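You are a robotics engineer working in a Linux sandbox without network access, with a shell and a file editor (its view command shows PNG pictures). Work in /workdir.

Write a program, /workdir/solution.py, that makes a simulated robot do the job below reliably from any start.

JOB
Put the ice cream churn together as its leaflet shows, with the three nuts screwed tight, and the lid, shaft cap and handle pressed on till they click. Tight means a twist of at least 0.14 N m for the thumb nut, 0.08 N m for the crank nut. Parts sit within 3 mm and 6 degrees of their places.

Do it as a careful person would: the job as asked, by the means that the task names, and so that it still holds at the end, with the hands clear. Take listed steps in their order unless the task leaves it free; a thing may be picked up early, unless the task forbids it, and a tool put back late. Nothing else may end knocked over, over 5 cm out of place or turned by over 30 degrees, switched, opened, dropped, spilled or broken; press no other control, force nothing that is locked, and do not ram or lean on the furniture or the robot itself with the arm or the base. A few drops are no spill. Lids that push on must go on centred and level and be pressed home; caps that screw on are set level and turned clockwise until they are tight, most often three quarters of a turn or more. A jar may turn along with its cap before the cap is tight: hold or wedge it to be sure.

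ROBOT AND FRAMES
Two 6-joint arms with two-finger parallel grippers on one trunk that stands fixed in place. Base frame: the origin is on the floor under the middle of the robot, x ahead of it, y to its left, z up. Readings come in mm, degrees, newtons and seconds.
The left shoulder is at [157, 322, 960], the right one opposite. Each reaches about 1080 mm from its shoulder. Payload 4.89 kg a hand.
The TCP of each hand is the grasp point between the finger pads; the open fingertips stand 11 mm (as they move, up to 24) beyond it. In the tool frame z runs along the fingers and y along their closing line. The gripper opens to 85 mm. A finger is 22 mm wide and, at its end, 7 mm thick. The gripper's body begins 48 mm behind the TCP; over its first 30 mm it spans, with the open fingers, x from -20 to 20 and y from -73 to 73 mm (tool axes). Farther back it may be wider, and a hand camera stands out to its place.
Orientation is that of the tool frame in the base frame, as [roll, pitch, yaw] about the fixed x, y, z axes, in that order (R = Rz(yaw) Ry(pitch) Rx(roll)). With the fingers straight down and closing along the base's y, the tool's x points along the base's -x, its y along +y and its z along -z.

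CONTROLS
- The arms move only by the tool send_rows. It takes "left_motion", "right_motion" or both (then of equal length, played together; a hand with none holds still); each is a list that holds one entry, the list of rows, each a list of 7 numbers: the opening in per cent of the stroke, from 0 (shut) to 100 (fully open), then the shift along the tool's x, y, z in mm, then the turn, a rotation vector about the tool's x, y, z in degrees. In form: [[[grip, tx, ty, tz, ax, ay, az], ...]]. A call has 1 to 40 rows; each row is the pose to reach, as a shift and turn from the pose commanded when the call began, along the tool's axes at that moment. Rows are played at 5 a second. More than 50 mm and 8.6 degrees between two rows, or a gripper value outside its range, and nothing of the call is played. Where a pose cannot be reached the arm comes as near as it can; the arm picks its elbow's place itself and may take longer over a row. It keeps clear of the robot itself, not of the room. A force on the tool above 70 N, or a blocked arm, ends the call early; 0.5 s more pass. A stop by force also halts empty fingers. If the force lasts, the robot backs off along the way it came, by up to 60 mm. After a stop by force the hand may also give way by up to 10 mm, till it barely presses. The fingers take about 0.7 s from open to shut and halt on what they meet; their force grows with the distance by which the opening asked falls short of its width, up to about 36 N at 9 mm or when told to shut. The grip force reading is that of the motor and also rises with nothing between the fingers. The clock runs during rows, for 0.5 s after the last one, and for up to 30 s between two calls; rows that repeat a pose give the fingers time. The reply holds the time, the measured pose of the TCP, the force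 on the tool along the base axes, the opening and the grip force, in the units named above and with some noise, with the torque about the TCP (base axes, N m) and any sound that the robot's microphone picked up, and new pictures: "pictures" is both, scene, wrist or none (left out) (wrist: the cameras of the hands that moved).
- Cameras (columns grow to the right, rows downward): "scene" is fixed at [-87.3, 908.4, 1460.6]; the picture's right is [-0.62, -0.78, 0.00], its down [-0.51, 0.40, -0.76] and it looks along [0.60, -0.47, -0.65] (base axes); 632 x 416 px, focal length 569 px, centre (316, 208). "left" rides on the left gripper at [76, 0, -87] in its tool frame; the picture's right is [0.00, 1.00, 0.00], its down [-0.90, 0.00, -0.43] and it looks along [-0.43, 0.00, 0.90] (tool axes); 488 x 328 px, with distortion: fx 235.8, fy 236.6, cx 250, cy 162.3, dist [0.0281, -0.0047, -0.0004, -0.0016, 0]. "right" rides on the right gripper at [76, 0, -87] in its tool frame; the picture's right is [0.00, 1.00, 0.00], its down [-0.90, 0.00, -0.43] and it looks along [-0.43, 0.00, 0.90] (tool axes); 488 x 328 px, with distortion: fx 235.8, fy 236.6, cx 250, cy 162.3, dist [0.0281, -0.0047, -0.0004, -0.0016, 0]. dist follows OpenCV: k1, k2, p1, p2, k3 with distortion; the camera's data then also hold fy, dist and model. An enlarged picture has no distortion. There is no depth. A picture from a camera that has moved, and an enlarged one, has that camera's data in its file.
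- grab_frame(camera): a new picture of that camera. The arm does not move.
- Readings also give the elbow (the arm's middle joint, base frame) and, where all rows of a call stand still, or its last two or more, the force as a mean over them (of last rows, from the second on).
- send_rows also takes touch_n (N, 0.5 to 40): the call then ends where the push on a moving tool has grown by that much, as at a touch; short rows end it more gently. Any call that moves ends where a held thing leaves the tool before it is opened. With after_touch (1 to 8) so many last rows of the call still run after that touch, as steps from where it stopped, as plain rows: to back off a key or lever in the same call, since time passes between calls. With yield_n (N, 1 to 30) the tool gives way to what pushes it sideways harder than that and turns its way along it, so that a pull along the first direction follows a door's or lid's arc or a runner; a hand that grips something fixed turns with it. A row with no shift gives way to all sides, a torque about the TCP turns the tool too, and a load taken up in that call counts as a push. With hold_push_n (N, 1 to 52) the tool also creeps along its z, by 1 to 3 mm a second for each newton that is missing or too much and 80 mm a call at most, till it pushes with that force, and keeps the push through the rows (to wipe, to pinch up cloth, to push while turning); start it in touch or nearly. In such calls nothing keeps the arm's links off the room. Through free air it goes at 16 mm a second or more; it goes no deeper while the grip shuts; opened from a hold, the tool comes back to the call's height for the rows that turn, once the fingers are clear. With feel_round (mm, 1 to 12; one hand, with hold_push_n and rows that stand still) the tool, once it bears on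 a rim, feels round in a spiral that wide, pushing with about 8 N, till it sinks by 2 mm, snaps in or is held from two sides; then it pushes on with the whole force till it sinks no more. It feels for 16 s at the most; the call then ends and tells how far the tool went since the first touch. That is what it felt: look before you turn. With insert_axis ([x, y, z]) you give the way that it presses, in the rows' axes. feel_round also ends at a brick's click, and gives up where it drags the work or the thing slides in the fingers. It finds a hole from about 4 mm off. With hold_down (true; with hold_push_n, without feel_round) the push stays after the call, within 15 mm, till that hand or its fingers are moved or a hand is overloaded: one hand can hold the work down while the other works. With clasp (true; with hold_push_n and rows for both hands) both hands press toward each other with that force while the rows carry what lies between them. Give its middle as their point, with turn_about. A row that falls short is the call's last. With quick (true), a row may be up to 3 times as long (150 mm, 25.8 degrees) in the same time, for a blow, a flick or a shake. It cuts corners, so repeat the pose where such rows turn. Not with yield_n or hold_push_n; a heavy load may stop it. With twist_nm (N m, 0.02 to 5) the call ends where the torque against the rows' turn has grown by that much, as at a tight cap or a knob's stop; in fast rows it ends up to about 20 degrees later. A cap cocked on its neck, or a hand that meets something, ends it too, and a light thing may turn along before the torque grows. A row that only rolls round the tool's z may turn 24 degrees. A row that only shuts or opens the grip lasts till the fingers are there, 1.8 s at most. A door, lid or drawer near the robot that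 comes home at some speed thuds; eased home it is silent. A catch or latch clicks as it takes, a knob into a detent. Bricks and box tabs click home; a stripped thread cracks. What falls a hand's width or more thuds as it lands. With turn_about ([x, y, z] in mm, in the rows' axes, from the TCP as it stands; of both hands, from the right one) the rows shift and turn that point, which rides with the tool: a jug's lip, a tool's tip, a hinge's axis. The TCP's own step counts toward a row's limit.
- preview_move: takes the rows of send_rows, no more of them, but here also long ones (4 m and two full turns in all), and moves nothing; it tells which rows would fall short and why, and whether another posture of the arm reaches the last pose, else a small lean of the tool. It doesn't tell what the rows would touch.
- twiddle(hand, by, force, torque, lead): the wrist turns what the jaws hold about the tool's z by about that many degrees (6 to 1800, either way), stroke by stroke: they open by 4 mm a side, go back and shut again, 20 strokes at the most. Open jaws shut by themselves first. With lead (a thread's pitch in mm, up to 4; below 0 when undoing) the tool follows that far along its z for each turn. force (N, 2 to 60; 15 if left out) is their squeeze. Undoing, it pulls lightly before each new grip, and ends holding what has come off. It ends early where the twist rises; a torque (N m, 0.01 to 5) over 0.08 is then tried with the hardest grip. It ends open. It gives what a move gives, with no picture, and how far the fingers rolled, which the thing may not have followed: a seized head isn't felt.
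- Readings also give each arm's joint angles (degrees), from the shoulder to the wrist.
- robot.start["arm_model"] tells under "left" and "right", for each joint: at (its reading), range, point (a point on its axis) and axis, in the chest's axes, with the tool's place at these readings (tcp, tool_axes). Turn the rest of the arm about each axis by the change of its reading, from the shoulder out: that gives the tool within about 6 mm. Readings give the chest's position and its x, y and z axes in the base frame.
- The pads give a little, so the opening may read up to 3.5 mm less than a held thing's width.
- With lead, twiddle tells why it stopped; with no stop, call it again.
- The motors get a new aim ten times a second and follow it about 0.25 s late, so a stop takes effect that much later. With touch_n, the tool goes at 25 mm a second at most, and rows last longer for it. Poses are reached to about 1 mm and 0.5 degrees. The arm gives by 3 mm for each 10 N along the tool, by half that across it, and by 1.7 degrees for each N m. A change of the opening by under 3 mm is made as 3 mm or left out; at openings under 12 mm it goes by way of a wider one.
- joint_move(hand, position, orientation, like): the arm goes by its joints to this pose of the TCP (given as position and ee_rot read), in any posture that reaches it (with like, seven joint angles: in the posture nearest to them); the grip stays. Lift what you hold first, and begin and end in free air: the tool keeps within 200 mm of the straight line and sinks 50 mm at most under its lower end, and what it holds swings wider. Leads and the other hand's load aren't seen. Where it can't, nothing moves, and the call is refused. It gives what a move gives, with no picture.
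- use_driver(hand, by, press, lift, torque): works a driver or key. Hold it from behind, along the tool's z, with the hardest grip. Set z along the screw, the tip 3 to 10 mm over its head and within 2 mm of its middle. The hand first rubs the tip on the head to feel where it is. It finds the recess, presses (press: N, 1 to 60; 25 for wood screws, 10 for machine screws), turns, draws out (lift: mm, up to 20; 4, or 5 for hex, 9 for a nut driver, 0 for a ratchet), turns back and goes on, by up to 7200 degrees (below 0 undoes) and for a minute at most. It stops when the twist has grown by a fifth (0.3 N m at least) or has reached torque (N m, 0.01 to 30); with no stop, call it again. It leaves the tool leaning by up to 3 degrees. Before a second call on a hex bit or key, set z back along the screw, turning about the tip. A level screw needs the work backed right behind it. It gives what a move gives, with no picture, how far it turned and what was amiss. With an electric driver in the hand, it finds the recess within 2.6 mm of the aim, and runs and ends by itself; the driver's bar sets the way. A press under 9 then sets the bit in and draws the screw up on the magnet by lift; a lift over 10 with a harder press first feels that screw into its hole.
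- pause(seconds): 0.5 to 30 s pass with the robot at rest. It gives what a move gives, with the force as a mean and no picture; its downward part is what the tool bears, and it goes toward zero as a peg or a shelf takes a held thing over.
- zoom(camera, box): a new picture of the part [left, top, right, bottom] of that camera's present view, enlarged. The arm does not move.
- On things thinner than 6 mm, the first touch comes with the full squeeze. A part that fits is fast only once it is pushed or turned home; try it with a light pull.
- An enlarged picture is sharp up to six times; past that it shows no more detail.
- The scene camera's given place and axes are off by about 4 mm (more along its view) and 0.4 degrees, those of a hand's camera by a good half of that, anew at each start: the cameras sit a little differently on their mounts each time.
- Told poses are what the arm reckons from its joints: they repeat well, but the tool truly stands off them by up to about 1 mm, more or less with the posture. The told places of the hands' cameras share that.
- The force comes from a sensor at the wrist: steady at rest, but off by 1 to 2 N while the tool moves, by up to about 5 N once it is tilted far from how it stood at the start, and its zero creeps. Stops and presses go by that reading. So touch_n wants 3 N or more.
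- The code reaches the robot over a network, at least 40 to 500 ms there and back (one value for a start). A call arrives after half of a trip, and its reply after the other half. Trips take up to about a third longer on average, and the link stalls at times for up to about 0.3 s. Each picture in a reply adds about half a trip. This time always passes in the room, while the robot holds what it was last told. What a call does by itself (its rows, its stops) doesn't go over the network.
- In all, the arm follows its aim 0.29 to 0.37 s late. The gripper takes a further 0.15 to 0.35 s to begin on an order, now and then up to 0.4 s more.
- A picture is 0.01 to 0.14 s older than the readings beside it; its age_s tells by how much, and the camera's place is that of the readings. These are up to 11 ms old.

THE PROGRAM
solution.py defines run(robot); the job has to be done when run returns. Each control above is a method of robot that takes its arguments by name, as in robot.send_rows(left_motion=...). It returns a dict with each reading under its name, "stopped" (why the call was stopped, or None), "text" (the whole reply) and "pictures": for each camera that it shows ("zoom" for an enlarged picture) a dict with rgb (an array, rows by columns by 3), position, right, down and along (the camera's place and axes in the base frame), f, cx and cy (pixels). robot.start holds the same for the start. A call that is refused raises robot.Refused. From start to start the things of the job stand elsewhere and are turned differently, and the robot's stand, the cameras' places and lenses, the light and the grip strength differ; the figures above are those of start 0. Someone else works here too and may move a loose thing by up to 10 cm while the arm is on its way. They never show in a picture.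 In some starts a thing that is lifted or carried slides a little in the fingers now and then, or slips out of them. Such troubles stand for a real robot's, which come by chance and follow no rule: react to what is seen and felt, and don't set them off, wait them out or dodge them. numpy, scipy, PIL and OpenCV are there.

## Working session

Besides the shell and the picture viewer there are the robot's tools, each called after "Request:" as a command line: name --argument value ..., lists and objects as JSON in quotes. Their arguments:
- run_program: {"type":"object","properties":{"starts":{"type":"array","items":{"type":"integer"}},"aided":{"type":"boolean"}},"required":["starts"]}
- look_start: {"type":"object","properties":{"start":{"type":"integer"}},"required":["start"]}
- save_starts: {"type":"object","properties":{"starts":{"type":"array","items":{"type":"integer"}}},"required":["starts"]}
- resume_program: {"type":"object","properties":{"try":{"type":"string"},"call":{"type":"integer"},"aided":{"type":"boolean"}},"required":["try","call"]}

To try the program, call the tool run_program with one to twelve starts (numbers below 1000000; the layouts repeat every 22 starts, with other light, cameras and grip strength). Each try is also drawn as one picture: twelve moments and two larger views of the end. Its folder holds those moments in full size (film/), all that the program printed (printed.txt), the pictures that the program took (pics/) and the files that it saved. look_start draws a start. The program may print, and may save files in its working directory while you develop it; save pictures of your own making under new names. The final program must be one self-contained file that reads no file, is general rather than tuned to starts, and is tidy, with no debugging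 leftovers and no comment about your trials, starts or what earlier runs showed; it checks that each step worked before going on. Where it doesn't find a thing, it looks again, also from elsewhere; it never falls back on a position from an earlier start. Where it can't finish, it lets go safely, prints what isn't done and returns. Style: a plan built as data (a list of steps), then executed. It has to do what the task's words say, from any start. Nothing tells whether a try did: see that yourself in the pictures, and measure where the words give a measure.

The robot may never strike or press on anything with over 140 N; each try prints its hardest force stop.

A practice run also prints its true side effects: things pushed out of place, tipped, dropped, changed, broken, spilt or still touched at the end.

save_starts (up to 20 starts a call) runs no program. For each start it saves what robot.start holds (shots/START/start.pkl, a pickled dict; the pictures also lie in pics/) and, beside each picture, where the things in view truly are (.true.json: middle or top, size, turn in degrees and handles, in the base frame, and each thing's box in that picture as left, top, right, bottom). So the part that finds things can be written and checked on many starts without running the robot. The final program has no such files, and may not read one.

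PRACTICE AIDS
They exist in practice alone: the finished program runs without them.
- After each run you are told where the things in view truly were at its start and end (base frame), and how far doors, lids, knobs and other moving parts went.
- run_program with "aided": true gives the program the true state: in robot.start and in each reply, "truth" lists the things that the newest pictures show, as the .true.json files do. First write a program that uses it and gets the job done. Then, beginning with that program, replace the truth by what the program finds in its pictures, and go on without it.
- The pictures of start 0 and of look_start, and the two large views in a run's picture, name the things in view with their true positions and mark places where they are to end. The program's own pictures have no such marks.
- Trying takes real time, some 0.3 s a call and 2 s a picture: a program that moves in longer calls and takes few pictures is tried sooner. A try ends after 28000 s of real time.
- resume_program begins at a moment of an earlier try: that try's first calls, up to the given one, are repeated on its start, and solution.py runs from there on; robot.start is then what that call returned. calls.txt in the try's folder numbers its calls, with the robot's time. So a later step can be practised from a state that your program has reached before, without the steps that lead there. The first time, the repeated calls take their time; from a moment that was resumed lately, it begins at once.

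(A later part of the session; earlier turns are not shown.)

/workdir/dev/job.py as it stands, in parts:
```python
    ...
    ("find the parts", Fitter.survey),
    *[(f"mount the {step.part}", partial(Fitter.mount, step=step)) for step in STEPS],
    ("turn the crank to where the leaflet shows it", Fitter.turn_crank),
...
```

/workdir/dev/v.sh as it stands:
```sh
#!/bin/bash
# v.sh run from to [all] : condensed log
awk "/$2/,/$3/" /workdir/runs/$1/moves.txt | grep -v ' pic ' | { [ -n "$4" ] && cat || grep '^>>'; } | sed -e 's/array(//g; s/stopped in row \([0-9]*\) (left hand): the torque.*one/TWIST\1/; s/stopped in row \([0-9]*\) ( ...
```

Request:
run_program --starts '[44,46,37,53]' --aided true

```text
start 44: the program ran to its end; ended at 1169 s after 530 calls; force stops 0; side effects: none; picture: runs/020_start44/film.png
truly, at the start (base frame, mm): churn tub middle [596.0, 285.0, 820.0], turned -115.0 degrees; churn canister middle [602.0, 532.0, 794.0], turned 4.0 degrees; churn dasher middle [705.0, 643.0, 814.0], turned 12.0 degrees; gear bridge middle [426.0, 439.0, 770.0], turned -105.0 degrees; large gear middle [491.0, 603.0, 745.0], turned -76.0 degrees; small gear middle [522.0, 443.0, 760.0], turned -133.0 degrees; churn crank middle [405.0, 94.0, 753.0], turned -148.0 degrees; canister lid middle [482.0, 711.0, 751.0], turned 81.0 degrees; thumb nut middle [675.0, 739.0, 747.0], turned 8.0 degrees; thumb nut middle [582.0, 416.0, 747.0], turned 84.0 degrees; shaft cap middle [376.0, 713.0, 747.0], turned -59.0 degrees; crank nut middle [558.0, 118.0, 748.0], turned 1.0 degrees; crank handle middle [463.0, 212.0, 752.0], turned -45.0 degrees
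truly, at the end (base frame, mm): churn tub middle [596.0, 282.0, 820.0], turned -117.0 degrees; churn canister middle [596.0, 282.0, 806.0], turned -18.0 degrees; churn dasher middle [589.0, 279.0, 830.0], turned -60.0 degrees; gear bridge middle [595.0, 282.0, 908.0], turned -117.0 degrees; large gear middle [595.0, 282.0, 893.0], turned -132.0 degrees; small gear middle [579.0, 250.0, 908.0], turned -121.0 degrees; churn crank middle [547.0, 248.0, 927.0], turned -176.0 degrees; canister lid middle [596.0, 282.0, 864.0], turned 31.0 degrees; thumb nut middle [562.0, 214.0, 895.0], turned -53.0 degrees; thumb nut middle [630.0, 350.0, 895.0], turned 49.0 degrees; shaft cap middle [595.0, 282.0, 905.0], turned -147.0 degrees; crank nut middle [579.0, 250.0, 937.0], turned 18.0 degrees; crank handle middle [512.0, 246.0, 939.0], turned -180.0 degrees; churn leaflet middle [806.0, 385.0, 873.0], turned -90.0 degrees
The churn is put together.

start 46: the program ran to its end; ended at 1106 s after 601 calls; force stops 0; side effects: none; picture: runs/020_start46/film.png
truly, at the start (base frame, mm): churn tub middle [637.0, -73.0, 820.0], turned 132.0 degrees; churn canister middle [967.0, -11.0, 794.0], turned 55.0 degrees; churn dasher middle [810.0, 69.0, 814.0], turned 158.0 degrees; gear bridge middle [433.0, 41.0, 770.0], turned -147.0 degrees; large gear middle [613.0, 99.0, 745.0], turned -43.0 degrees; small gear middle [512.0, 1.0, 760.0], turned -38.0 degrees; churn crank middle [502.0, -174.0, 753.0], turned -20.0 degrees; canister lid middle [744.0, 180.0, 751.0], turned 73.0 degrees; thumb nut middle [553.0, 140.0, 747.0], turned -119.0 degrees; thumb nut middle [804.0, 262.0, 747.0], turned 112.0 degrees; shaft cap middle [578.0, 56.0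, 747.0], turned 95.0 degrees; crank nut middle [449.0, -280.0, 748.0], turned 57.0 degrees; crank handle middle [696.0, 80.0, 752.0], turned 122.0 degrees; churn leaflet middle [790.0, -220.0, 873.0], turned -133.0 degrees
truly, at the end (base frame, mm): churn tub middle [624.0, -92.0, 820.0], turned 173.0 degrees; churn canister middle [624.0, -92.0, 806.0], turned 88.0 degrees; churn dasher middle [627.0, -85.0, 831.0], turned 159.0 degrees; gear bridge middle [625.0, -93.0, 908.0], turned 172.0 degrees; large gear middle [625.0, -92.0, 893.0], turned -94.0 degrees; small gear middle [590.0, -88.0, 908.0], turned 47.0 degrees; churn crank middle [579.0, -58.0, 926.0], turned 111.0 degrees; canister lid middle [624.0, -92.0, 865.0], turned 99.0 degrees; thumb nut middle [549.0, -82.0, 895.0], turned -120.0 degrees; thumb nut middle [700.0, -102.0, 895.0], turned 117.0 degrees; shaft cap middle [625.0, -92.0, 905.0], turned 105.0 degrees; crank nut middle [591.0, -88.0, 937.0], turned 116.0 degrees; crank handle middle [566.0, -25.0, 939.0], turned -138.0 degrees; churn leaflet middle [790.0, -220.0, 873.0], turned -133.0 degrees
the crank nut is not between the fingers
The churn is put together.

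start 37: the program ran to its end; ended at 1124 s after 616 calls; force stops 0; side effects: none; picture: runs/020_start37/film.png
truly, at the start (base frame, mm): churn tub middle [807.0, 16.0, 820.0], turned 149.0 degrees; churn canister middle [925.0, 106.0, 794.0], turned -142.0 degrees; churn dasher middle [1017.0, 185.0, 814.0], turned -118.0 degrees; gear bridge middle [826.0, 247.0, 770.0], turned -142.0 degrees; large gear middle [900.0, 417.0, 745.0], turned 164.0 degrees; small gear middle [555.0, -86.0, 760.0], turned -155.0 degrees; churn crank middle [654.0, -177.0, 753.0], turned -96.0 degrees; canister lid middle [975.0, 307.0, 751.0], turned -139.0 degrees; thumb nut middle [630.0, 114.0, 747.0], turned 151.0 degrees; thumb nut middle [690.0, 144.0, 747.0], turned -114.0 degrees; shaft cap middle [884.0, 193.0, 747.0], turned 104.0 degrees; crank nut middle [699.0, 94.0, 748.0], turned 40.0 degrees; crank handle middle [634.0, -81.0, 752.0], turned -92.0 degrees
truly, at the end (base frame, mm): churn tub middle [733.0, -1.0, 820.0], turned 138.0 degrees; churn canister middle [734.0, -1.0, 806.0], turned -162.0 degrees; churn dasher middle [734.0, 5.0, 830.0], turned 179.0 degrees; gear bridge middle [733.0, -2.0, 908.0], turned 138.0 degrees; large gear middle [734.0, -2.0, 893.0], turned 46.0 degrees; small gear middle [707.0, 22.0, 908.0], turned -47.0 degrees; churn crank middle [714.0, 53.0, 926.0], turned 77.0 degrees; canister lid middle [734.0, -1.0, 864.0], turned -172.0 degrees; thumb nut middle [790.0, -52.0, 895.0], turned 132.0 degrees; thumb nut middle [677.0, 49.0, 895.0], turned -142.0 degrees; shaft cap middle [734.0, -2.0, 905.0], turned 44.0 degrees; crank nut middle [707.0, 22.0, 937.0], turned 30.0 degrees; crank handle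 middle [722.0, 87.0, 939.0], turned 176.0 degrees; churn leaflet middle [984.0, -114.0, 873.0], turned -135.0 degrees
the handle is not on its seat
The churn is put together.

start 53: the program ran to its end; ended at 1476 s after 680 calls; force stops 0; side effects: none; picture: runs/020_start53/film.png
truly, at the start (base frame, mm): churn tub middle [762.0, 37.0, 820.0], turned -158.0 degrees; churn canister middle [955.0, 170.0, 794.0], turned -59.0 degrees; churn dasher middle [1097.0, 153.0, 814.0], turned 157.0 degrees; gear bridge middle [658.0, 231.0, 770.0], turned -139.0 degrees; large gear middle [803.0, 222.0, 745.0], turned 28.0 degrees; small gear middle [611.0, -235.0, 760.0], turned 31.0 degrees; churn crank middle [554.0, -114.0, 753.0], turned 76.0 degrees; canister lid middle [891.0, 337.0, 751.0], turned -162.0 degrees; thumb nut middle [726.0, 199.0, 747.0], turned 75.0 degrees; thumb nut middle [641.0, 118.0, 747.0], turned -24.0 degrees; shaft cap middle [1020.0, 229.0, 747.0], turned 123.0 degrees; crank nut middle [564.0, 103.0, 748.0], turned 50.0 degrees; crank handle middle [526.0, 0.0, 752.0], turned 119.0 degrees
truly, at the end (base frame, mm): churn tub middle [755.0, 18.0, 820.0], turned -137.0 degrees; churn canister middle [755.0, 18.0, 806.0], turned -54.0 degrees; churn dasher middle [761.0, 22.0, 830.0], turned 120.0 degrees; gear bridge middle [755.0, 18.0, 908.0], turned -137.0 degrees; large gear middle [755.0, 18.0, 893.0], turned -12.0 degrees; small gear middle [730.0, -6.0, 908.0], turned -142.0 degrees; churn crank middle [699.0, 4.0, 926.0], turned 162.0 degrees; canister lid middle [755.0, 18.0, 864.0], turned -175.0 degrees; thumb nut middle [811.0, 69.0, 895.0], turned 59.0 degrees; thumb nut middle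 [699.0, -34.0, 895.0], turned -12.0 degrees; shaft cap middle [755.0, 18.0, 905.0], turned 58.0 degrees; crank nut middle [730.0, -5.0, 937.0], turned 54.0 degrees; crank handle middle [666.0, 15.0, 939.0], turned -66.0 degrees; churn leaflet middle [890.0, -127.0, 873.0], turned -135.0 degrees
the first thumb nut is not between the fingers
the second thumb nut is not between the fingers
the tub cannot be made out
the handle met nothing at its seat
The churn is put together.
```

```bash
cd /workdir; cat tmp/all.txt; for r in 44 46 37 53; do echo "--- $r"; grep -E '=====|TROUBLE' runs/020_start$r/moves.txt | sed 's/>> //; s/===== //; s/mount the //' | tr '\n' ';'; echo; done
```

```text
0 OK t666 calls317 pics152 carry9469 cpu59 ['first thumb nut/30', 'sw135'] [596. 285.]
1 OK t668 calls327 pics156 carry8692 cpu60 ['lid/20', 'first thumb nut/20', 'sw130'] [646. -77.]
2 OK t652 calls318 pics152 carry8980 cpu56 ['canister/40', 'sw130'] [637. -73.]
3 OK t634 calls309 pics148 carry8027 cpu57 ['sw130'] [695.  30.]
4 OK t655 calls318 pics152 carry9099 cpu59 ['canister/30', 'sw130'] [649.   5.]
5 OK t678 calls327 pics156 carry9432 cpu66 ['canister/10', 'dasher/20', 'sw130'] [775.  55.]
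6 OK t632 calls309 pics148 carry7618 cpu60 ['sw130'] [599. 501.]
7 OK t692 calls337 pics160 carry9255 cpu60 ['dasher/20', 'sw130', 'crank/10*', 'crank nut/10'] [676.  -8.]
8 OK t631 calls309 pics148 carry8601 cpu54 ['sw130'] [607. 535.]
9 OK t716 calls345 pics164 carry10919 cpu65 ['canister/10', 'dasher/50', 'sw130', 'shaft cap/20', 'handle/2'] [762.  37.]
10 OK t659 calls319 pics152 carry9953 cpu58 ['sw130', 'small gear/10*'] [662.  57.]
11 OK t699 calls336 pics160 carry9008 cpu62 ['dasher/20', 'sw130', 'shaft cap/10', 'handle/2'] [706.  63.]
12 OK t667 calls327 pics156 carry7912 cpu58 ['sw130', 'large gear/10', 'shaft cap/30'] [724.  82.]
13 OK t675 calls335 pics159 carry6093 cpu62 ['dasher/10', 'sw130', 'crank nut/20', 'handle/2'] [683.  47.]
14 OK t651 calls318 pics152 carry7613 cpu58 ['sw130', 'shaft cap/10'] [586. 435.]
15 OK t723 calls356 pics170 carry9031 cpu68 ['DRAG from [807.  16. 740.]', 'canister/10', 'dasher/30', 'lid/10', 'sw130', 'crank nut/20'] [730.  -5.]
16 OK t647 calls318 pics152 carry8441 cpu60 ['sw130', 'large gear/20'] [638. 485.]
17 OK t670 calls310 pics148 carry9247 cpu55 ['sw135'] [630. 576.]
18 OK t671 calls328 pics156 carry8906 cpu61 ['sw130', 'second thumb nut/20', 'crank*'] [702.  26.]
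19 OK t647 calls318 pics152 carry8329 cpu56 ['sw130', 'large gear/20'] [621. -88.]
20 OK t656 calls318 pics152 carry8008 cpu56 ['dasher/10', 'sw130'] [708. -33.]
21 OK t647 calls318 pics152 carry7068 cpu55 ['dasher/10', 'sw130'] [708.  44.]
--- 44
park the right arm call 1 real 0 cpu 1;find the parts call 2 real 6 cpu 1;canister call 27 real 101 cpu 18;dasher call 70 real 251 cpu 36;lid call 100 real 362 cpu 54;bridge call 136 real 502 cpu 74;first thumb nut call 160 real 579 cpu 79;second thumb nut call 210 real 875 cpu 87;large gear call 291 real 1321 cpu 101;shaft cap call 321 real 1430 cpu 120;small gear call 357 real 1577 cpu 141;crank call 388 real 1709 cpu 158;crank nut call 418 real 1820 cpu 172;handle call 474 real 2305 cpu 191;turn the crank to where the leaflet shows it call 518 real 2492 cpu 213;end call 530 real 2555 cpu 219;
--- 46
park the right arm call 1 real 1 cpu 1;find the parts call 2 real 7 cpu 1;canister call 27 real 89 cpu 17;dasher call 63 real 206 cpu 28;lid call 94 real 319 cpu 47;bridge call 138 real 477 cpu 67;first thumb nut call 162 real 540 cpu 72;second thumb nut call 251 real 957 cpu 89;large gear call 297 real 1240 cpu 99;shaft cap call 327 real 1351 cpu 128;small gear call 365 real 1488 cpu 142;crank call 408 real 1681 cpu 165;crank nut call 441 real 1806 cpu 184;TROUBLE the crank nut is not between the fingers;handle call 526 real 2415 cpu 219;turn the crank to where the leaflet shows it call 588 real 2620 cpu 241;end call 601 real 2683 cpu 246;
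--- 37
park the right arm call 1 real 0 cpu 1;find the parts call 2 real 6 cpu 1;canister call 27 real 93 cpu 19;dasher call 80 real 270 cpu 37;lid call 123 real 423 cpu 60;bridge call 173 real 603 cpu 84;first thumb nut call 197 real 672 cpu 90;second thumb nut call 263 real 989 cpu 97;large gear call 321 real 1314 cpu 105;shaft cap call 352 real 1418 cpu 124;small gear call 382 real 1515 cpu 143;crank call 416 real 1638 cpu 159;crank nut call 447 real 1731 cpu 172;handle call 541 real 2344 cpu 205;TROUBLE the handle is not on its seat;turn the crank to where the leaflet shows it call 603 real 2559 cpu 237;end call 616 real 2608 cpu 241;
--- 53
park the right arm call 1 real 0 cpu 1;find the parts call 2 real 7 cpu 1;canister call 27 real 99 cpu 19;dasher call 63 real 236 cpu 30;lid call 106 real 411 cpu 54;bridge call 142 real 558 cpu 73;first thumb nut call 166 real 637 cpu 78;TROUBLE the first thumb nut is not between the fingers;second thumb nut call 246 real 1094 cpu 93;TROUBLE the second thumb nut is not between the fingers;TROUBLE the tub cannot be made out;large gear call 376 real 1734 cpu 122;shaft cap call 410 real 1854 cpu 142;small gear call 460 real 2046 cpu 162;crank call 491 real 2167 cpu 173;crank nut call 537 real 2376 cpu 185;handle call 590 real 2783 cpu 207;TROUBLE the handle met nothing at its seat;turn the crank to where the leaflet shows it call 667 real 3106 cpu 246;end call 680 real 3182 cpu 252;
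```

View /workdir/runs/020_start53/film.png

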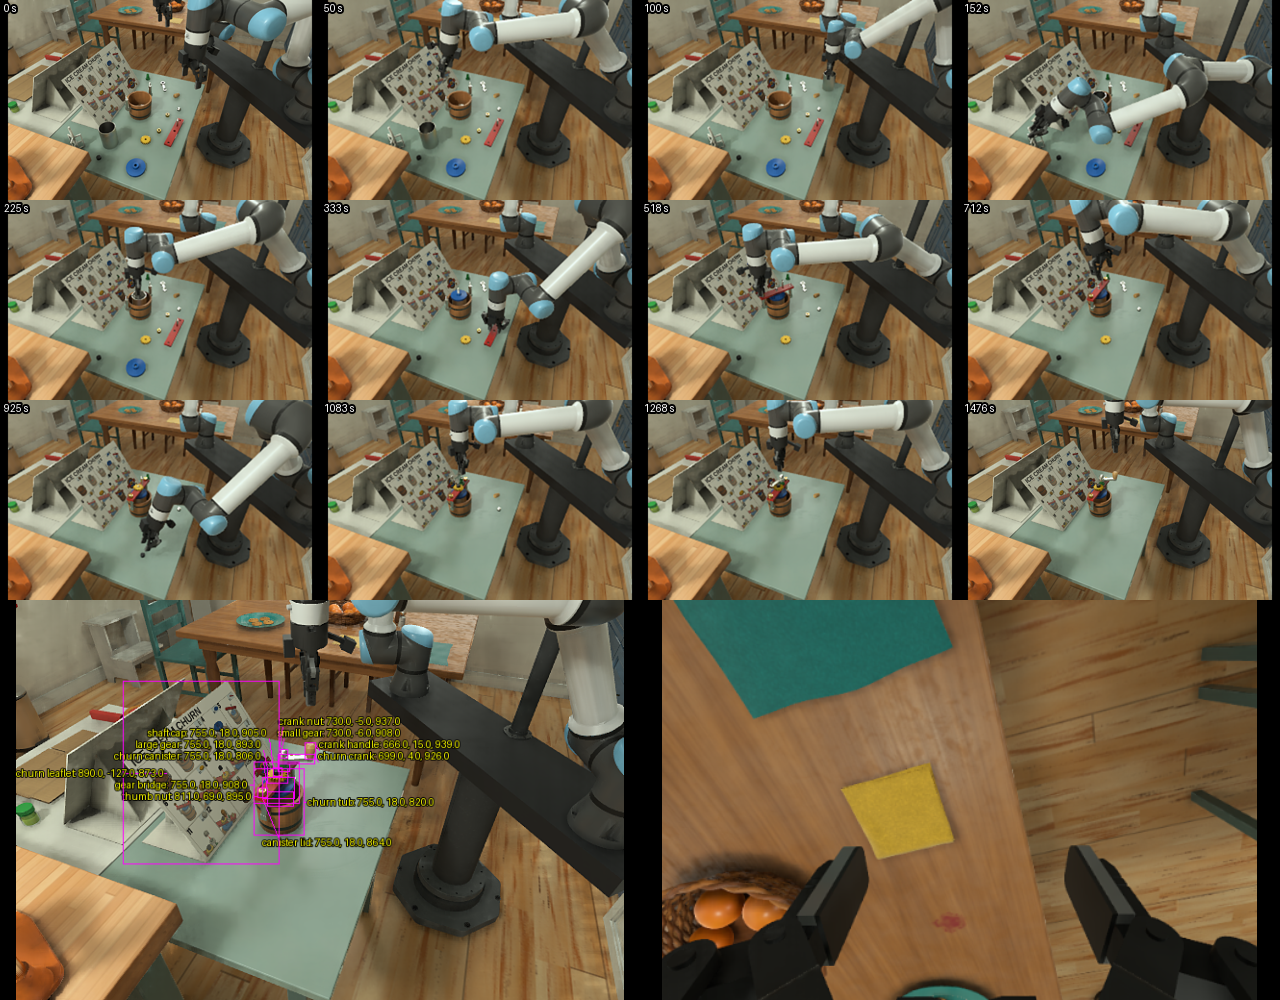

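```bash
cd /workdir; W=190 dev/v.sh 020_start53 '===== mount the first' '===== mount the second' all | grep -v -E '^tighten|^stroke' | awk '/sweep/{p=1} p' | head -70
```

```text
sweep -165 165 7.30
# 190 t 403.1 l 1 {'touch_n': 4.0} p [834.2 62. 928. ] r 0 e [ 0.9 -0.1 3.1] [-0.2 0.4 -0.3] F [-0.3 0.1 -0.2] M [ 0. -0.02 0.01] w 29 28.9 
# 191 t 406.7 l 11 {'quick': True} p [834.6 62.4 928.2] r 165 e [1.3 0.3 3.3] [-0.2 0. -0. ] F [ 1. 1. -0.5] M [ 0.08 -0.07 -0.01] w 0 20.8 
# 192 t 408 l 1 p [834.5 62.5 928.2] r 165 e [1.2 0.4 4.3] [-0.3 -0.2 -0. ] F [3.2 1.2 0.7] M [ 0.04 -0.1 -0.01] w 0 20.8 
# 193 t 412.9 l 16 {'twist_nm': 0.12, 'quick': True} p [835. 62.2 927.3] r -165 e [1.7 0.1 4.6] [-0. -0.2 -0.3] F [4.2 0.5 1. ] M [ 0.09 -0.08 0.02] w 0 20.8 
# 194 t 419.4 l 19 {'quick': True} p [834.5 62.5 925.8] r 165 e [1.2 0.4 3.1] [-0.1 0.2 -0.1] F [ 1. 1. -0.6] M [0.1 0.01 0.01] w 0 19.6 
# 195 t 423.6 l 16 {'twist_nm': 0.12, 'quick': True} p [834.4 62.3 924.7] r -166 e [1.1 0.2 3.1] [ 0. -0. -0.5] F [1.3 2.5 0.4] M [0.13 0.07 0.03] w 0 19.6 
# 196 t 429.1 l 19 {'quick': True} p [834.7 62.8 925.4] r 165 e [1.4 0.7 3.8] [-0.2 0.1 -0.1] F [ 1.1 0.7 -0.5] M [ 0.06 -0.05 -0.01] w 0 20.8 
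# 197 t 434.2 l 16 {'twist_nm': 0.12, 'quick': True} p [834.6 62.8 924.2] r -165 e [1.3 0.7 3.7] [0.1 0.2 0.1] F [ 0.9 2.2 -0.6] M [ 0.02 -0.03 0.01] w 0 20.8 
# 198 t 439.7 l 19 {'quick': True} p [834.6 63. 923.4] r 165 e [1.3 0.9 2.9] [-0.2 0. 0.1] F [ 1.5 0.9 -0.6] M [ 0.07 -0.04 0.02] w 0 20.8 
# 199 t 444.1 l 16 {'twist_nm': 0.12, 'quick': True} p [834.8 63.4 922.2] r -165 e [1.5 1.3 2.9] [ 0.1 0.2 -0.2] F [ 1.7 2.3 -0.1] M [ 0.29 -0.07 0.03] w 0 20.8 
# 200 t 450 l 19 {'quick': True} p [835. 63.3 922.7] r 165 e [1.7 1.2 3.4] [-0.2 0.1 -0.2] F [ 2.1 1.1 -0.5] M [ 0.14 -0.01 0. ] w 0 19.2 
# 201 t 455 l 16 {'twist_nm': 0.12, 'quick': True} p [835.3 63.1 921.4] r -165 e [2. 1. 3.2] [ 0. 0.1 -0.1] F [ 3.3 2.3 -0.6] M [ 0.24 -0.09 0.02] w 0 19.2 
# 202 t 461.4 l 19 {'quick': True} p [835.5 63.4 922.2] r 165 e [2.2 1.3 4. ] [-0.1 0.2 -0.2] F [ 1.8 1.4 -0.1] M [ 0.13 -0.07 -0.02] w 0 20.4 
# 203 t 464.6 l 9 {'twist_nm': 0.12, 'quick': True} p [836.1 62.4 923.4] r -28 e [2.8 0.3 5.9] [-0.2 -0.2 -0.1] F [ 6.5 -0.9 3.5] M [ 0. -0.05 0. ] w 0 19.6 
# 204 t 470.2 l 23 {'twist_nm': 0.1} p [835.3 63.9 920.9] r -165 e [2. 1.8 3.9] [ 0.1 0.2 -0. ] F [2.7 3. 0.3] M [0.25 0.03 0.01] w 0 19.2 
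# 205 t 476.6 l 19 {'quick': True} p [835.4 63.2 922. ] r 165 e [2.1 1.1 5. ] [ 0.1 -0.3 0.2] F [3.8 3.1 1.4] M [ 0.15 -0.08 -0.03] w 0 19.6 
# 206 t 486.8 l 40 {'twist_nm': 0.1} p [835.9 63.6 920.5] r -71 e [2.6 1.5 4.3] [ 0. -0.2 0.3] F [4.7 1.9 0.6] M [ 0.26 -0.31 0.03] w 0 19.6 
# 207 t 491.1 l 16 {'twist_nm': 0.1} p [835.7 62.6 921.7] r -165 e [2.4 0.5 5.8] [-0. -0.2 0.4] F [ 5.9 -0.8 2.5] M [ 0.25 -0.04 0.04] w 0 19.2 
# 208 t 497.8 l 19 {'quick': True} p [833.2 62.2 919.1] r 165 e [-0.1 0.1 3.2] [-0.1 0.5 -0.2] F [-2.8 0.1 -0.4] M [ 0.03 0.12 -0.03] w 0 0 
TROUBLE the first thumb nut is not between the fingers
# 209 t 499.2 l 2 p [834.1 62.2 964.2] r 165 e [0.8 0.1 3.3] [-0.2 0.3 -0.3] F [ 0.2 -0.6 -0.7] M [ 0.08 0.05 -0.01] w 0 0 
# 210 t 500.8 l 2 {'quick': True} p [777.2 94.9 955.3] r 164 e [-0.4 -0.7 0.2] [ 0.2 -0.3 0. ] F [ 0.5 -0.7 -0.3] M [0.09 0.08 0. ] w 0 0 
# 213 t 503.6 l 2 {'quick': True} p [834.2 62.6 954.2] r 165 e [ 0.9 0.5 -0.9] [-0.3 0.3 0. ] F [ 0.2 -0.4 -0.4] M [ 0.06 0.05 -0.01] w 0 0 
measure tub 0.83 [770.05 29.14 740. ] 9.23 0.01 moved [ 7.74 -5.73 0.44] -11.73 TRUE[770, 31, 820] y-171 t0 z740.0
measure first thumb nut 0.79 [845.16 41.38 888.45] -27.03 0.23 moved [0.07 0.06 0.66] -0.00 TRUE[845, 43, 895] y62 t0 z888.0
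offset first thumb nut 0.79 [0.07 0.06 0.66] 0.23
sweep -165 165 0.66
# 216 t 511.4 l 1 p [834.1 62.6 954.3] r 165 e [-0.1 0. 0.1] [0. 0. 0.] F [ 0.2 -0.5 -0.7] M [ 0.07 0.06 -0.01] w 29.5 30 
# 217 t 512.8 l 2 {'quick': True} p [844.7 41.3 944.3] r 165 e [-0.5 -0.1 0.6] [ 0.3 -0.1 0.1] F [-0.3 -0.2 -0.6] M [ 0.04 -0.04 0. ] w 29.5 30 
# 218 t 516 l 11 {'touch_n': 4.0} p [845. 41. 918.6] r 165 e [-0.2 -0.4 -0.1] [-0.1 0.1 0. ] F [ 0.4 -0.1 -0.7] M [0.02 0.08 0. ] w 29.5 30 
# 219 t 518.1 l 4 {'quick': True} p [845.8 41.8 918.9] r 165 e [0.6 0.4 0.2] [-0.2 0. -0.1] F [ 1.7 0.6 -0.5] M [0.04 0. 0. ] w 0 20.8 
# 220 t 519.5 l 1 p [845.8 41.8 918.9] r 165 e [0.6 0.4 1.2] [-0.2 0. -0.2] F [0.8 2. 1.1] M [0.04 0.01 0. ] w 0 20.8 
# 221 t 521.9 l 40 {'twist_nm': 0.1} p [845.3 41. 918.7] r 132 e [ 0.1 -0.4 1.1] [-0.2 0.2 -0.1] F [0.7 0. 0.6] M [ 0.05 0.06 -0.08] w 0 20.8 TWIST7
# 222 t 523.4 l 0 wait p [845.3 41. 918.7] r 132 e [ 0.1 -0.4 1.1] [-0.2 0.2 -0. ] F [ 0.6 0. -0.3] M [ 0. 0.11 -0.06] w 0 20.8 
# 223 t 524.8 l 2 p [845.2 40.9 918.6] r 130 e [ 0. -0.5 -0.1] [0.1 0.2 0. ] F [ 0. -0.4 -0.8] M [-0.04 -0.01 0.07] w 0 20.8 
# 224 t 526.2 l 2 p [845.1 40.9 918.6] r 129 e [-0.1 -0.5 -0.1] [0.1 0.2 0. ] F [-0.4 -0.2 0.2] M [0.05 0.02 0.07] w 0 20.8 
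# 225 t 527.6 l 2 p [845.1 40.9 918.6] r 127 e [-0.1 -0.5 -0.1] [0.2 0.2 0. ] F [ 0. -0.4 -0.7] M [ 0. -0.02 0.03] w 0 20.4 
# 226 t 529 l 2 p [845.1 40.9 918.6] r 126 e [-0.1 -0.5 -0.1] [0.2 0.2 0.1] F [-0.5 -0.3 -0.5] M [ 0.06 -0.04 0.05] w 0 20.4 
# 227 t 530.5 l 2 p [845. 41.1 918.6] r 124 e [-0.2 -0.3 -0.1] [ 0.2 0.2 -0.1] F [-0.3 -1.1 -0.6] M [ 0.05 -0.02 0.02] w 0 20.4 
# 228 t 532 l 2 p [844.9 41.1 918.6] r 123 e [-0.3 -0.3 -0.1] [ 0.2 0.2 -0.1] F [ 0. -0.2 -0.8] M [0. 0.03 0. ] w 0 20.4 
# 229 t 533.4 l 2 p [844.9 41. 918.6] r 121 e [-0.3 -0.4 -0.1] [ 0.2 0.1 -0.3] F [-0.6 -0.5 -0.2] M [ 0.06 -0.04 0. ] w 0 20 
# 230 t 534.8 l 2 p [844.9 41. 918.6] r 120 e [-0.3 -0.4 -0.1] [ 0.2 0.1 -0.2] F [ 0. 0.1 -0.3] M [-0.03 -0.01 -0.04] w 0 20 
# 231 t 536.2 l 2 p [844.9 41. 918.6] r 118 e [-0.3 -0.4 -0.1] [0.2 0.1 0. ] F [ 0.5 -0.5 -0.8] M [ 0.04 0.02 -0.03] w 0 19.6 
# 232 t 537.6 l 2 p [844.8 41.2 918.7] r 117 e [-0.4 -0.2 0. ] [ 0.1 0.2 -0.1] F [-1.9 -2.5 -0.3] M [0.05 0.03 0.05] w 0 19.6 
# 233 t 539.1 l 2 p [844.8 41.3 918.7] r 115 e [-0.4 -0.1 0. ] [0.1 0.1 0. ] F [-0.6 -0.4 -0.7] M [0.02 0.02 0.1 ] w 0 19.6 
# 234 t 540.5 l 2 p [844.7 41.3 918.8] r 114 e [-0.5 -0.1 0.1] [0.1 0.1 0.1] F [-0.5 -0.4 -0.5] M [0.03 0.02 0.11] w 0 19.6 
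# 235 t 542 l 2 p [844.7 41.2 918.8] r 113 e [-0.5 -0.2 0.1] [0.1 0.1 0.3] F [-0.9 -0.3 -0.5] M [ 0.08 -0.07 0.12] w 0 19.2 
# 236 t 543.4 l 2 p [844.7 41.2 918.8] r 111 e [-0.5 -0.2 0.1] [0.1 0.1 0.2] F [-0.2 -0.4 -0.4] M [0.09 0.02 0.15] w 0 19.2 
# 237 t 544.9 l 2 p [844.7 41.2 918.8] r 110 e [-0.5 -0.2 0.1] [0.1 0.1 0.4] F [-0.3 -0.7 -0.9] M [ 0.05 -0.03 0.17] w 0 19.2 
# 238 t 546.3 l 2 p [844.7 41.2 918.8] r 108 e [-0.5 -0.2 0.1] [0.1 0.1 0.5] F [-0.4 -0.3 -0.4] M [0.02 0.02 0.2 ] w 0 19.6 
# 239 t 548 l 2 p [844.6 41.2 918.8] r 108 e [-0.6 -0.2 0.1] [0.1 0.1 0. ] F [ 0. -0.3 -0.8] M [ 0.03 0.06 -0.01] w 27.5 27.6 
# 240 t 549.5 l 2 p [845. 41.2 963.4] r 108 e [-0.2 -0.2 -0.3] [0.1 0.1 0. ] F [ 0.1 -0.3 -1. ] M [ 0.03 0.03 -0.01] w 27.5 27.6 
# 241 t 551.1 l 2 {'quick': True} p [844.2 107.1 956.6] r 104 e [0.2 0.8 0.5] [0.1 0.1 0. ] F [ 0. -0.6 -0.7] M [0.09 0.02 0. ] w 27.5 27.6 
# 244 t 553.8 l 2 {'quick': True} p [844.6 41.6 956. ] r 108 e [-0.5 0.2 -0.1] [-0.1 -0.3 -0.1] F [ 0.2 -0.2 -0.4] M [0.03 0.05 0. ] w 27.5 27.6 
measure tub 0.87 [770.23 29.08 740.09] 9.00 0.01 moved [ 0.18 -0.06 0.09] -0.23 TRUE[770, 31, 820] y-171 t0 z740.0
measure first thumb nut 0.81 [845.29 40.9 888.53] -27.27 0.25 moved [-0.02 -0.06 0.65] -0.00 TRUE[845, 42, 895] y25 t0 z888.0
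offset first thumb nut 0.81 [-0.02 -0.06 0.65] 0.25
===== mount the second thumb nut call 246 real 1094 cpu 93
```

```bash
cd /workdir; W=200 dev/v.sh 020_start53 '===== mount the first' 'sweep' all | tail -22; echo; W=190 dev/v.sh 020_start53 '===== mount the second' '===== mount the large' all | grep -v -E '^tighten|^stroke' | awk '/^bring/{p=1} p' | grep -v -E ' l 2 p .* w 0 ' | head -75
```

```text
hold first thumb nut (0.64, [ 0.35, -0.04, 0.07]), [-0.06, 0.17, -0. ])) (0.6, [ 0.71, -0.11, -0.36]), [ 0.05, 0.89, -0. ]))
# 176 t 382.2 l 10 {'quick': True} p [833.9 62.1 944.1] r 1 e [-0.4 0.3 -0.2] [ 0. -0.1 0.1] F [ 0.1 -0.3 -0.6] M [0.04 0.02 0. ] w 0 20 
bring 0.75 [0.16 0.52 0.12] -0.40 TRUE[762, 37, 820] y-159 t0 z740.0
hold first thumb nut (0.62, [ 0.06, 0.02, -0.13]), [-0.01, 0.11, -0. ])) (0.62, [ 0.24, -0.02, -0.28]), [0.05, 0.88, 0. ]))
# 179 t 385 l 1 p [834.7 61.5 941.5] r 1 e [ 0.4 -0.3 0.4] [ 0.1 -0. 0.1] F [ 0.1 -0.3 -0.8] M [ 0.04 0.02 -0.01] w 0 20 
# 180 t 386.2 l 1 p [833.8 62.1 934.6] r 1 e [-0.5 0.3 0.5] [ 0.1 -0. 0.1] F [-0.2 -0.2 -0.7] M [ 0.03 -0.01 -0.01] w 0 20 
# 181 t 388 l 7 {'touch_n': 4} p [834.1 62.6 929.8] r 1 e [ 0.1 0.6 -0. ] [ 0. -0. 0.] F [-0.1 -0.2 -0.2] M [ 0.06 -0.02 0.01] w 0 19.6 stop4 touch
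insert first thumb nut 0 4 4.56 [-0.1 -0.2 -0.2] TRUE[833, 63, 906] y52 t0 z899.0
# 182 t 389.8 l 5 {'touch_n': 10} p [834.3 62.6 929.6] r 0 e [ 0.3 0.6 -0.1] [-0.1 0.1 -0.4] F [0.2 0.8 0.3] M [ 0.08 -0.02 -0.01] w 0 19.2 stop5 touch
insert first thumb nut 0 10 4.36 [0.2 0.8 0.3] TRUE[833, 63, 906] y51 t1 z899.0
# 183 t 391.3 l 2 p [836.4 61.9 931.3] r 0 e [ 0.7 0.1 -0.4] [-0.2 0.2 -0.3] F [-0.2 -0.4 -0.8] M [ 0.05 -0.01 0. ] w 0 19.2 
# 184 t 392.9 l 5 {'touch_n': 4} p [836.4 61.7 930.5] r 0 e [ 0.7 -0.1 0.1] [-0.2 0.2 -0.3] F [-0.2 -0.4 -0.5] M [ 0.02 -0.04 0. ] w 0 19.2 stop3 touch
insert first thumb nut 1 4 5.26 [-0.2 -0.4 -0.5] TRUE[835, 62, 907] y51 t1 z900.0
# 185 t 394.7 l 5 {'touch_n': 10} p [836.5 61.7 930.5] r 0 e [ 0.8 -0.1 0.1] [-0.2 0.2 -0.3] F [-0.6 -0.5 0.7] M [ 0.02 -0.01 -0.01] w 0 19.2 stop4 touch
insert first thumb nut 1 10 5.26 [-0.6 -0.5 0.7] TRUE[835, 62, 907] y51 t1 z900.0
# 186 t 396.1 l 2 p [836.1 63.3 932. ] r 0 e [ 1.1 0.3 -0.4] [-0.2 0.2 -0.3] F [ 0.2 -0.5 -0.8] M [0.06 0.04 0. ] w 0 19.2 
# 187 t 397.7 l 6 {'touch_n': 4} p [835.8 63.3 929.8] r 0 e [ 0.8 0.3 -0.1] [-0.2 0.2 -0.3] F [-0.6 -0.3 -0.9] M [ 0.06 -0.01 0.01] w 0 19.2 stop3 touch
insert first thumb nut 2 4 4.56 [-0.6 -0.3 -0.9] TRUE[835, 63, 906] y51 t1 z899.0
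# 188 t 399.7 l 5 {'touch_n': 10} p [835.7 63.4 925.5] r 0 e [0.7 0.4 0.1] [-0.2 0.2 -0.3] F [-1.9 -0.2 -6.9] M [ 0.1 -0.03 0. ] w 0 19.6 stop5 touch
insert first thumb nut 2 10 0.26 [-1.9 -0.2 -6.9] TRUE[834, 64, 902] y51 t0 z895.0
# 189 t 401.6 l 2 p [836.2 63.4 928.6] r 0 e [1.2 0.4 3.2] [-0.2 0.2 -0.3] F [-0.2 -0.5 -0.6] M [0.08 0. 0. ] w 29 28.3 
sweep -165 165 7.30

bring 0.74 [-0.24 -0.21 -0.02] -0.23 TRUE[770, 31, 820] y-171 t0 z740.0
hold second thumb nut (0.61, [ 0.04, 0.01, -0.11]), [ 0.02, -0.05, -0. ])) (0.62, [ 0.11, 0.02, -0.26]), [ 0.01, -0.24, 0. ]))
# 259 t 584.3 l 1 p [696. 17.8 941.4] r 7 e [0.1 0.7 0.4] [ 0. -0.4 -0.2] F [ 0.1 -0.4 -1. ] M [0.05 0.04 0. ] w 0 20.4 
# 260 t 585.5 l 1 p [695.7 17.4 934.5] r 7 e [-0.2 0.3 0.5] [-0.2 0.3 0.3] F [ 0. -0.2 -0.7] M [ 0.04 0.02 -0.01] w 0 20.4 
# 261 t 587.6 l 7 {'touch_n': 4} p [695.9 17.8 929. ] r 8 e [ 0.1 0.5 -0. ] [ 0.4 -0.1 0.1] F [ 0. -0.3 -1. ] M [0.1 0.03 0. ] w 0 20.4 stop5 touch
insert second thumb nut 0 4 3.90 [ 0. -0.3 -1. ] TRUE[695, 18, 906] y-25 t1 z899.0
# 262 t 589.3 l 4 {'touch_n': 10} p [696.4 17.6 925.3] r 7 e [0.6 0.4 0. ] [ 0.3 -0.4 -0.3] F [0. 0.1 0.6] M [ 0.03 -0.02 -0.02] w 0 19.6 stop4 touch
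insert second thumb nut 0 10 0.20 [0. 0.1 0.6] TRUE[695, 18, 902] y-39 t0 z895.0
# 263 t 591.2 l 2 p [696.1 17. 925.3] r 7 e [ 0.3 -0.2 0. ] [ 0.2 -0.3 -0.2] F [ 0.2 -0.2 -0.6] M [0.03 0.04 0. ] w 29.4 29.6 
sweep -35 95 7.30
# 264 t 592.6 l 1 {'touch_n': 4.0} p [695.2 17. 925.8] r 7 e [ 0. -0.2 0.4] [ 0.3 -0.3 -0.2] F [-0.3 -0.6 -0.6] M [ 0.08 -0.02 -0.01] w 29.4 29.6 
# 265 t 595.4 l 7 {'quick': True} p [694.3 17. 925.4] r 95 e [-0.9 -0.2 -0. ] [ 0.4 -0.5 0.1] F [-1.8 -0. -0.5] M [0.13 0.03 0.03] w 0 19.2 
# 266 t 596.7 l 1 p [694.3 17. 925.3] r 95 e [-0.9 -0.2 0.9] [ 0.3 -0.5 0.1] F [-4.4 -1. 1.5] M [0.09 0.05 0.01] w 0 19.2 
# 267 t 598.9 l 6 {'twist_nm': 0.12, 'quick': True} p [693.8 17. 924.8] r -35 e [-1.4 -0.2 0.8] [ 0.2 -0.2 0.1] F [-4.5 -0.8 1. ] M [-0.04 0.1 0.01] w 0 19.2 
# 268 t 603 l 9 {'quick': True} p [694.6 17.4 924. ] r 95 e [-0.6 0.2 0. ] [ 0.4 -0.2 -0.1] F [-1.3 0.1 -0.7] M [0.11 0.09 0.01] w 0 19.2 
# 269 t 605.3 l 6 {'twist_nm': 0.12, 'quick': True} p [694.4 16.2 923.6] r -35 e [-0.8 -1. 0.1] [ 0.1 -0.2 -0.2] F [-2.1 -3. -0.7] M [-0.1 0.05 0.02] w 0 19.2 
# 270 t 609 l 9 {'quick': True} p [694. 17.5 923.6] r 95 e [-1.2 0.3 0.1] [ 0.2 -0.3 -0.1] F [-1.8 0.1 -0.8] M [ 0.09 0.07 -0.01] w 0 19.2 
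# 271 t 611.2 l 6 {'twist_nm': 0.12, 'quick': True} p [694.4 16.4 923. ] r -35 e [-0.8 -0.8 -0.1] [ 0.1 -0.2 0. ] F [-4.2 -0.6 -0.4] M [-0.13 0.16 0.01] w 0 19.2 
# 272 t 615.4 l 9 {'quick': True} p [694.1 16.9 923. ] r 95 e [-1.1 -0.3 -0.1] [ 0.3 -0.3 0. ] F [-2.1 -0.5 -0.6] M [ 0.09 0.06 -0.01] w 0 19.2 
# 273 t 617.9 l 6 {'twist_nm': 0.12, 'quick': True} p [694.2 16. 922.4] r -35 e [-1. -1.2 -0.2] [-0. -0.1 -0.1] F [-3.8 -1.2 -0.1] M [-0.05 0.16 0.02] w 0 19.2 
# 274 t 621.8 l 9 {'quick': True} p [694.3 17.2 922. ] r 95 e [-0.9 -0. -0.6] [ 0.5 -0.3 -0.1] F [-1.9 -0. -0.8] M [0.15 0.1 0. ] w 0 19.2 
# 275 t 624 l 6 {'twist_nm': 0.12, 'quick': True} p [694.1 16. 921.7] r -35 e [-1.1 -1.2 -0.5] [ 0.1 -0.1 -0.3] F [-1.9 -3.3 -0.7] M [-0.06 0.14 0.03] w 0 19.2 
# 276 t 628 l 9 {'quick': True} p [693.9 17.3 922. ] r 95 e [-1.3 0.1 -0.2] [ 0.5 -0.1 -0.2] F [-2.7 0.4 -0.4] M [0.1 0.14 0. ] w 0 19.6 
# 277 t 630.2 l 6 {'twist_nm': 0.12, 'quick': True} p [693.9 16.2 921.6] r -35 e [-1.3 -1. -0.1] [ 0.1 -0.1 0.1] F [-3.9 -1.1 -0.5] M [-0.05 0.12 0.02] w 0 19.6 
# 278 t 633.7 l 9 {'quick': True} p [694. 17. 921.4] r 95 e [-1.2 -0.2 -0.3] [ 0.4 -0.2 -0.1] F [-2.2 0.2 -0.7] M [0.09 0.07 0.01] w 0 20 
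# 279 t 635.9 l 6 {'twist_nm': 0.12, 'quick': True} p [694.4 16.3 921. ] r -35 e [-0.8 -0.9 -0.3] [ 0.1 -0.1 -0.4] F [-3.3 -2. -1.3] M [-0.02 0.15 0.02] w 0 19.6 
# 280 t 639.6 l 9 {'quick': True} p [693.7 17. 920.9] r 95 e [-1.5 -0.2 -0.4] [0.2 0.1 0. ] F [-2.9 0.4 -0.2] M [0.19 0.2 0.01] w 0 20 
# 281 t 641.8 l 6 {'twist_nm': 0.12, 'quick': True} p [694.6 15.9 920.7] r -35 e [-0.6 -1.3 -0.1] [-0. 0. 0.1] F [-3.9 -3.4 -0.7] M [-0.01 0.17 0.01] w 0 19.6 
# 282 t 646.4 l 9 {'quick': True} p [694. 17. 920.6] r 95 e [-1.2 -0.2 -0.2] [ 0.1 -0. -0.1] F [-2.9 0.4 -0.2] M [0.08 0.11 0.01] w 0 20 
# 283 t 648.6 l 6 {'twist_nm': 0.12, 'quick': True} p [693.9 15.7 919.9] r -35 e [-1.3 -1.5 -0.5] [-0. -0.1 0.1] F [-4.2 -3.8 0.1] M [-0.03 0.22 0.03] w 0 19.6 
# 284 t 652.9 l 9 {'quick': True} p [693.9 17.3 920.6] r 95 e [-1.3 0.1 0.2] [ 0.3 0.1 -0.1] F [-3.2 0.4 0.1] M [0.12 0.14 0. ] w 0 19.2 
# 285 t 655.3 l 6 {'twist_nm': 0.12, 'quick': True} p [694. 15.7 920.3] r -35 e [-1.2 -1.5 0.4] [-0.1 0.2 0. ] F [-3.5 -3.4 -0.6] M [-0.09 0.19 0.02] w 0 19.2 
# 286 t 659.9 l 9 {'quick': True} p [693.7 17.8 919.9] r 95 e [-1.5 0.6 -0. ] [ 0.4 -0. -0.1] F [-2.7 0.2 -0.4] M [0.13 0.15 0.01] w 0 19.6 
# 287 t 662.2 l 6 {'twist_nm': 0.12, 'quick': True} p [693.8 15.6 919.8] r -35 e [-1.4 -1.6 0.3] [-0.1 0.1 0.1] F [-4.3 -3. -0.2] M [-0.05 0.13 0.02] w 0 19.6 
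# 288 t 666.7 l 9 {'quick': True} p [693.6 17.2 919.5] r 95 e [-1.6 -0. 0. ] [ 0.6 -0.1 -0.1] F [-3.3 0.4 -0.1] M [ 0.15 0.11 -0.02] w 0 19.6 
# 289 t 669.4 l 6 {'twist_nm': 0.12, 'quick': True} p [694. 15.2 919.3] r -35 e [-1.2 -2. 0.3] [-0.2 0.3 -0.2] F [-4. -2.9 -0.6] M [-0.11 0.16 0.03] w 0 19.2 
# 290 t 673.4 l 9 {'quick': True} p [694. 17.2 918.9] r 95 e [-1.2 -0. -0.1] [ 0.2 -0.1 0.2] F [-4.1 0.9 0.1] M [ 0.12 0.17 -0.03] w 0 20.8 
# 291 t 675.7 l 6 {'twist_nm': 0.12, 'quick': True} p [694. 15.3 918.7] r -35 e [-1.2 -1.9 0.1] [-0.3 0.3 -0.4] F [-4.4 -4.1 -0.3] M [-0.07 0.23 0.04] w 0 20.8 
# 292 t 680.4 l 9 {'quick': True} p [693.9 16.7 918.2] r 95 e [-1.3 -0.5 -0.4] [ 0.3 -0.2 0.1] F [-4. -0.7 -0.2] M [ 0.12 0.11 -0.05] w 0 19.6 
# 293 t 683 l 6 {'twist_nm': 0.12, 'quick': True} p [694. 15.7 920. ] r -35 e [-1.2 -1.5 1.9] [-0.3 0.3 -0.3] F [-6.7 -4.4 2.1] M [-0.11 0.29 0.07] w 0 19.6 
# 294 t 687.6 l 9 {'quick': True} p [695.8 17.3 917.6] r 95 e [ 0.6 0.1 -0.5] [ 0.5 -0.1 -0.2] F [-0.4 -1.3 -0.2] M [0.07 0.03 0. ] w 0 0 
TROUBLE the second thumb nut is not between the fingers
# 296 t 690.6 l 2 {'quick': True} p [714.8 79.4 955.7] r 90 e [0.3 0.1 0.1] [-0.2 -0. 0. ] F [-0.4 -1. -1.2] M [ 0.14 -0.04 -0.01] w 0 0 
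# 299 t 693.3 l 2 {'quick': True} p [694.4 16.4 955.4] r 95 e [-0.8 -0.8 -0.2] [ 0.1 -0.1 -0. ] F [ 0.6 -0.1 -0.8] M [ 0.01 0.1 -0.02] w 0 0 
measure tub 0.20 [759.84 23.95 740.39] 20.30 0.01 moved [-10.39 -5.13 0.3 ] 11.30 TRUE[756, 34, 820] y-152 t0 z740.0
# 302 t 701.6 l 1 p [694.7 16.6 955. ] r 95 e [ 0.3 0.2 -0.4] [0.1 0.2 0. ] F [-0.6 -0.5 -1.2] M [ 0.1 0.04 -0.01] w 85 85.2 
# 303 t 704.9 l 11 {'quick': True} p [ 688. 49.5 1040.9] r -18 e [ 0.5 -0.3 0.4] [0.1 0.1 0.1] F [ 0.7 -0.4 -0.8] M [0.09 0.12 0.01] w 85 85.2 
# 308 t 709.1 l 2 {'quick': True} p [ 749.6 111.6 1040.9] r -34 e [-0.1 -0.3 0.4] [-0.1 -0.1 -0. ] F [-0.1 -1.4 -0.8] M [ 0.19 0.05 -0.04] w 85 85.2 
pick_out tub 0.85 [755.4 18.93 740.95] 14.44 0.00 TRUE[756, 20, 820] y-138 t0 z740.0
# 313 t 717.1 l 3 {'quick': True} p [724. -48.5 955.8] r -23 e [-0.7 0.4 -0.6] [ 0.2 0.3 -0.1] F [ 0. -0.4 -0.8] M [0.04 0.05 0. ] w 85 85.2 
# 316 t 720.3 l 4 {'quick': True} p [682.7 0.8 956.4] r -25 e [ 0.9 0.8 -0. ] [-0.2 -0.1 -0. ] F [ 0.1 -0.5 -1.1] M [ 0.07 0.04 -0.01] w 85 85.2 
measure tub 0.50 [755.63 19.02 739.69] 21.65 0.00 moved [ 0.23 0.09 -1.26] 7.21 TRUE[756, 20, 820] y-138 t0 z740.0
# 319 t 727.7 l 2 {'quick': True} p [ 672.1 39.4 1040.7] r -17 e [-0.5 -0.2 0.2] [ 0.1 -0.4 -0.1] F [ 0.9 -0.4 -1. ] M [0.08 0.14 0.03] w 85 85.2 
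# 324 t 732.5 l 2 {'quick': True} p [ 734.9 102.3 1039.6] r -33 e [ 0. 0.6 -0.9] [-0. 0.1 0. ] F [ 0.2 -0.7 -1. ] M [ 0.08 0.1 -0.02] w 85 85.2 
pick_out tub 0.84 [755.53 18.58 739.85] 43.79 0.00 TRUE[756, 20, 820] y-138 t0 z740.0
TROUBLE the tub cannot be made out
# 329 t 739.5 l 5 {'quick': True} p [713.4 -98.9 956.3] r -49 e [-0. -1.1 0.9] [-0.1 0.1 0.1] F [ 0. -0.2 -0.9] M [ 0.04 0.02 -0.02] w 85 85.2 
# 332 t 742.2 l 2 {'quick': True} p [701. -32.8 955.2] r -53 e [ 0.3 1.2 -0.2] [-0.2 0.1 0.2] F [ 0.7 -1. -0.8] M [ 0.14 0.11 -0.01] w 85 85.2 
measure tub 0.88 [755.63 18.9 740. ] 42.42 0.00 moved [0.09 0.32 0.15] -1.37 TRUE[756, 20, 820] y-138 t0 z740.0
measure second thumb nut 0.81 [699.56 -32.35 889.28] 33.23 0.14 moved [0.04 0.01 1.48] 0.00 TRUE[700, -31, 896] y-28 t0 z889.0
offset second thumb nut 0.81 [0.04 0.01 1.48] 0.14
sweep 0 135 1.48
# 335 t 750.5 l 1 p [700.8 -33.5 955. ] r -53 e [-0.2 -0.7 -0.2] [ 0.3 -0. -0.1] F [-0.1 -0.7 -1.3] M [ 0.1 -0.02 -0.01] w 29.5 29.2 
# 336 t 755.5 l 20 {'quick': True} p [699.5 -33.7 944.6] r 135 e [-0.1 -1.4 0.1] [ 0.3 -0.1 -0.3] F [-0.2 -0.5 -0.9] M [0.07 0. 0. ] w 29.5 29.2 
# 337 t 758.7 l 11 {'touch_n': 4.0} p [699.3 -32.2 919.5] r 135 e [-0.3 0.1 -0. ] [-0.1 -0. 0. ] F [ 0.1 -0.5 -1. ] M [ 0.08 0.04 -0.01] w 29.5 29.2 
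# 338 t 760.9 l 4 {'quick': True} p [699.6 -32. 919.7] r 135 e [0. 0.3 0.2] [-0.1 0.1 0.3] F [ 0.7 -0.5 -1. ] M [0.05 0. 0.02] w 0 20.8 
# 339 t 762.2 l 1 p [699.6 -32. 919.7] r 135 e [0. 0.3 1.2] [-0.1 0.1 0.3] F [0.1 0. 1.6] M [ 0.07 -0.01 0.01] w 0 20.8 
# 340 t 764.6 l 7 {'twist_nm': 0.12, 'quick': True} p [698.6 -31.1 919.4] r 0 e [-1. 1.2 1.3] [0.3 0.1 0.1] F [-3.2 2.6 4.2] M [0.07 0.06 0.02] w 0 20.8 
# 341 t 768.9 l 10 {'quick': True} p [699.5 -31.9 917.6] r 135 e [-0.1 0.4 -0.5] [-0.2 0.2 0.2] F [-0.6 -0.7 -0.9] M [0.11 0.08 0.02] w 0 20.8 
# 342 t 774.6 l 23 {'twist_nm': 0.1} p [699.2 -32.1 917.1] r 0 e [-0.4 0.2 -0.5] [-0.1 0. 0.2] F [-0.2 -0.5 -1.2] M [ 0.05 0.02 -0.02] w 0 20.8 
# 343 t 778.7 l 10 {'quick': True} p [699.5 -32. 917.3] r 135 e [-0.1 0.3 -0.3] [ 0. -0. 0.2] F [ 0.3 -0.3 -0.9] M [0.08 0. 0.01] w 0 20.8 
# 344 t 782.3 l 23 {'twist_nm': 0.1} p [699.6 -31.8 917. ] r 67 e [ 0. 0.5 -0.3] [ 0. 0. -0.1] F [ 0. -0.7 -1. ] M [ 0.11 0.03 -0.14] w 0 20.8 TWIST14
# 345 t 783.8 l 0 wait p [699.6 -31.8 917. ] r 67 e [ 0. 0.5 -0.3] [-0. -0. 0.1] F [-0.2 -0.8 -0.8] M [ 0.12 -0.01 -0.08] w 0 20.8 
# 369 t 818.6 l 2 p [699.5 -32. 917. ] r 33 e [-0.1 0.3 0. ] [ 0.1 -0.1 0.1] F [-0.1 -0.7 -1.2] M [ 0.1 0.05 -0.01] w 27.5 27.6 
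# 370 t 820 l 2 p [699.5 -32.3 962.3] r 33 e [-0.1 0. 0.3] [ 0.1 -0.1 0.1] F [ 0.1 -0.8 -1.7] M [ 0.11 0.04 -0.01] w 27.5 27.6 
```

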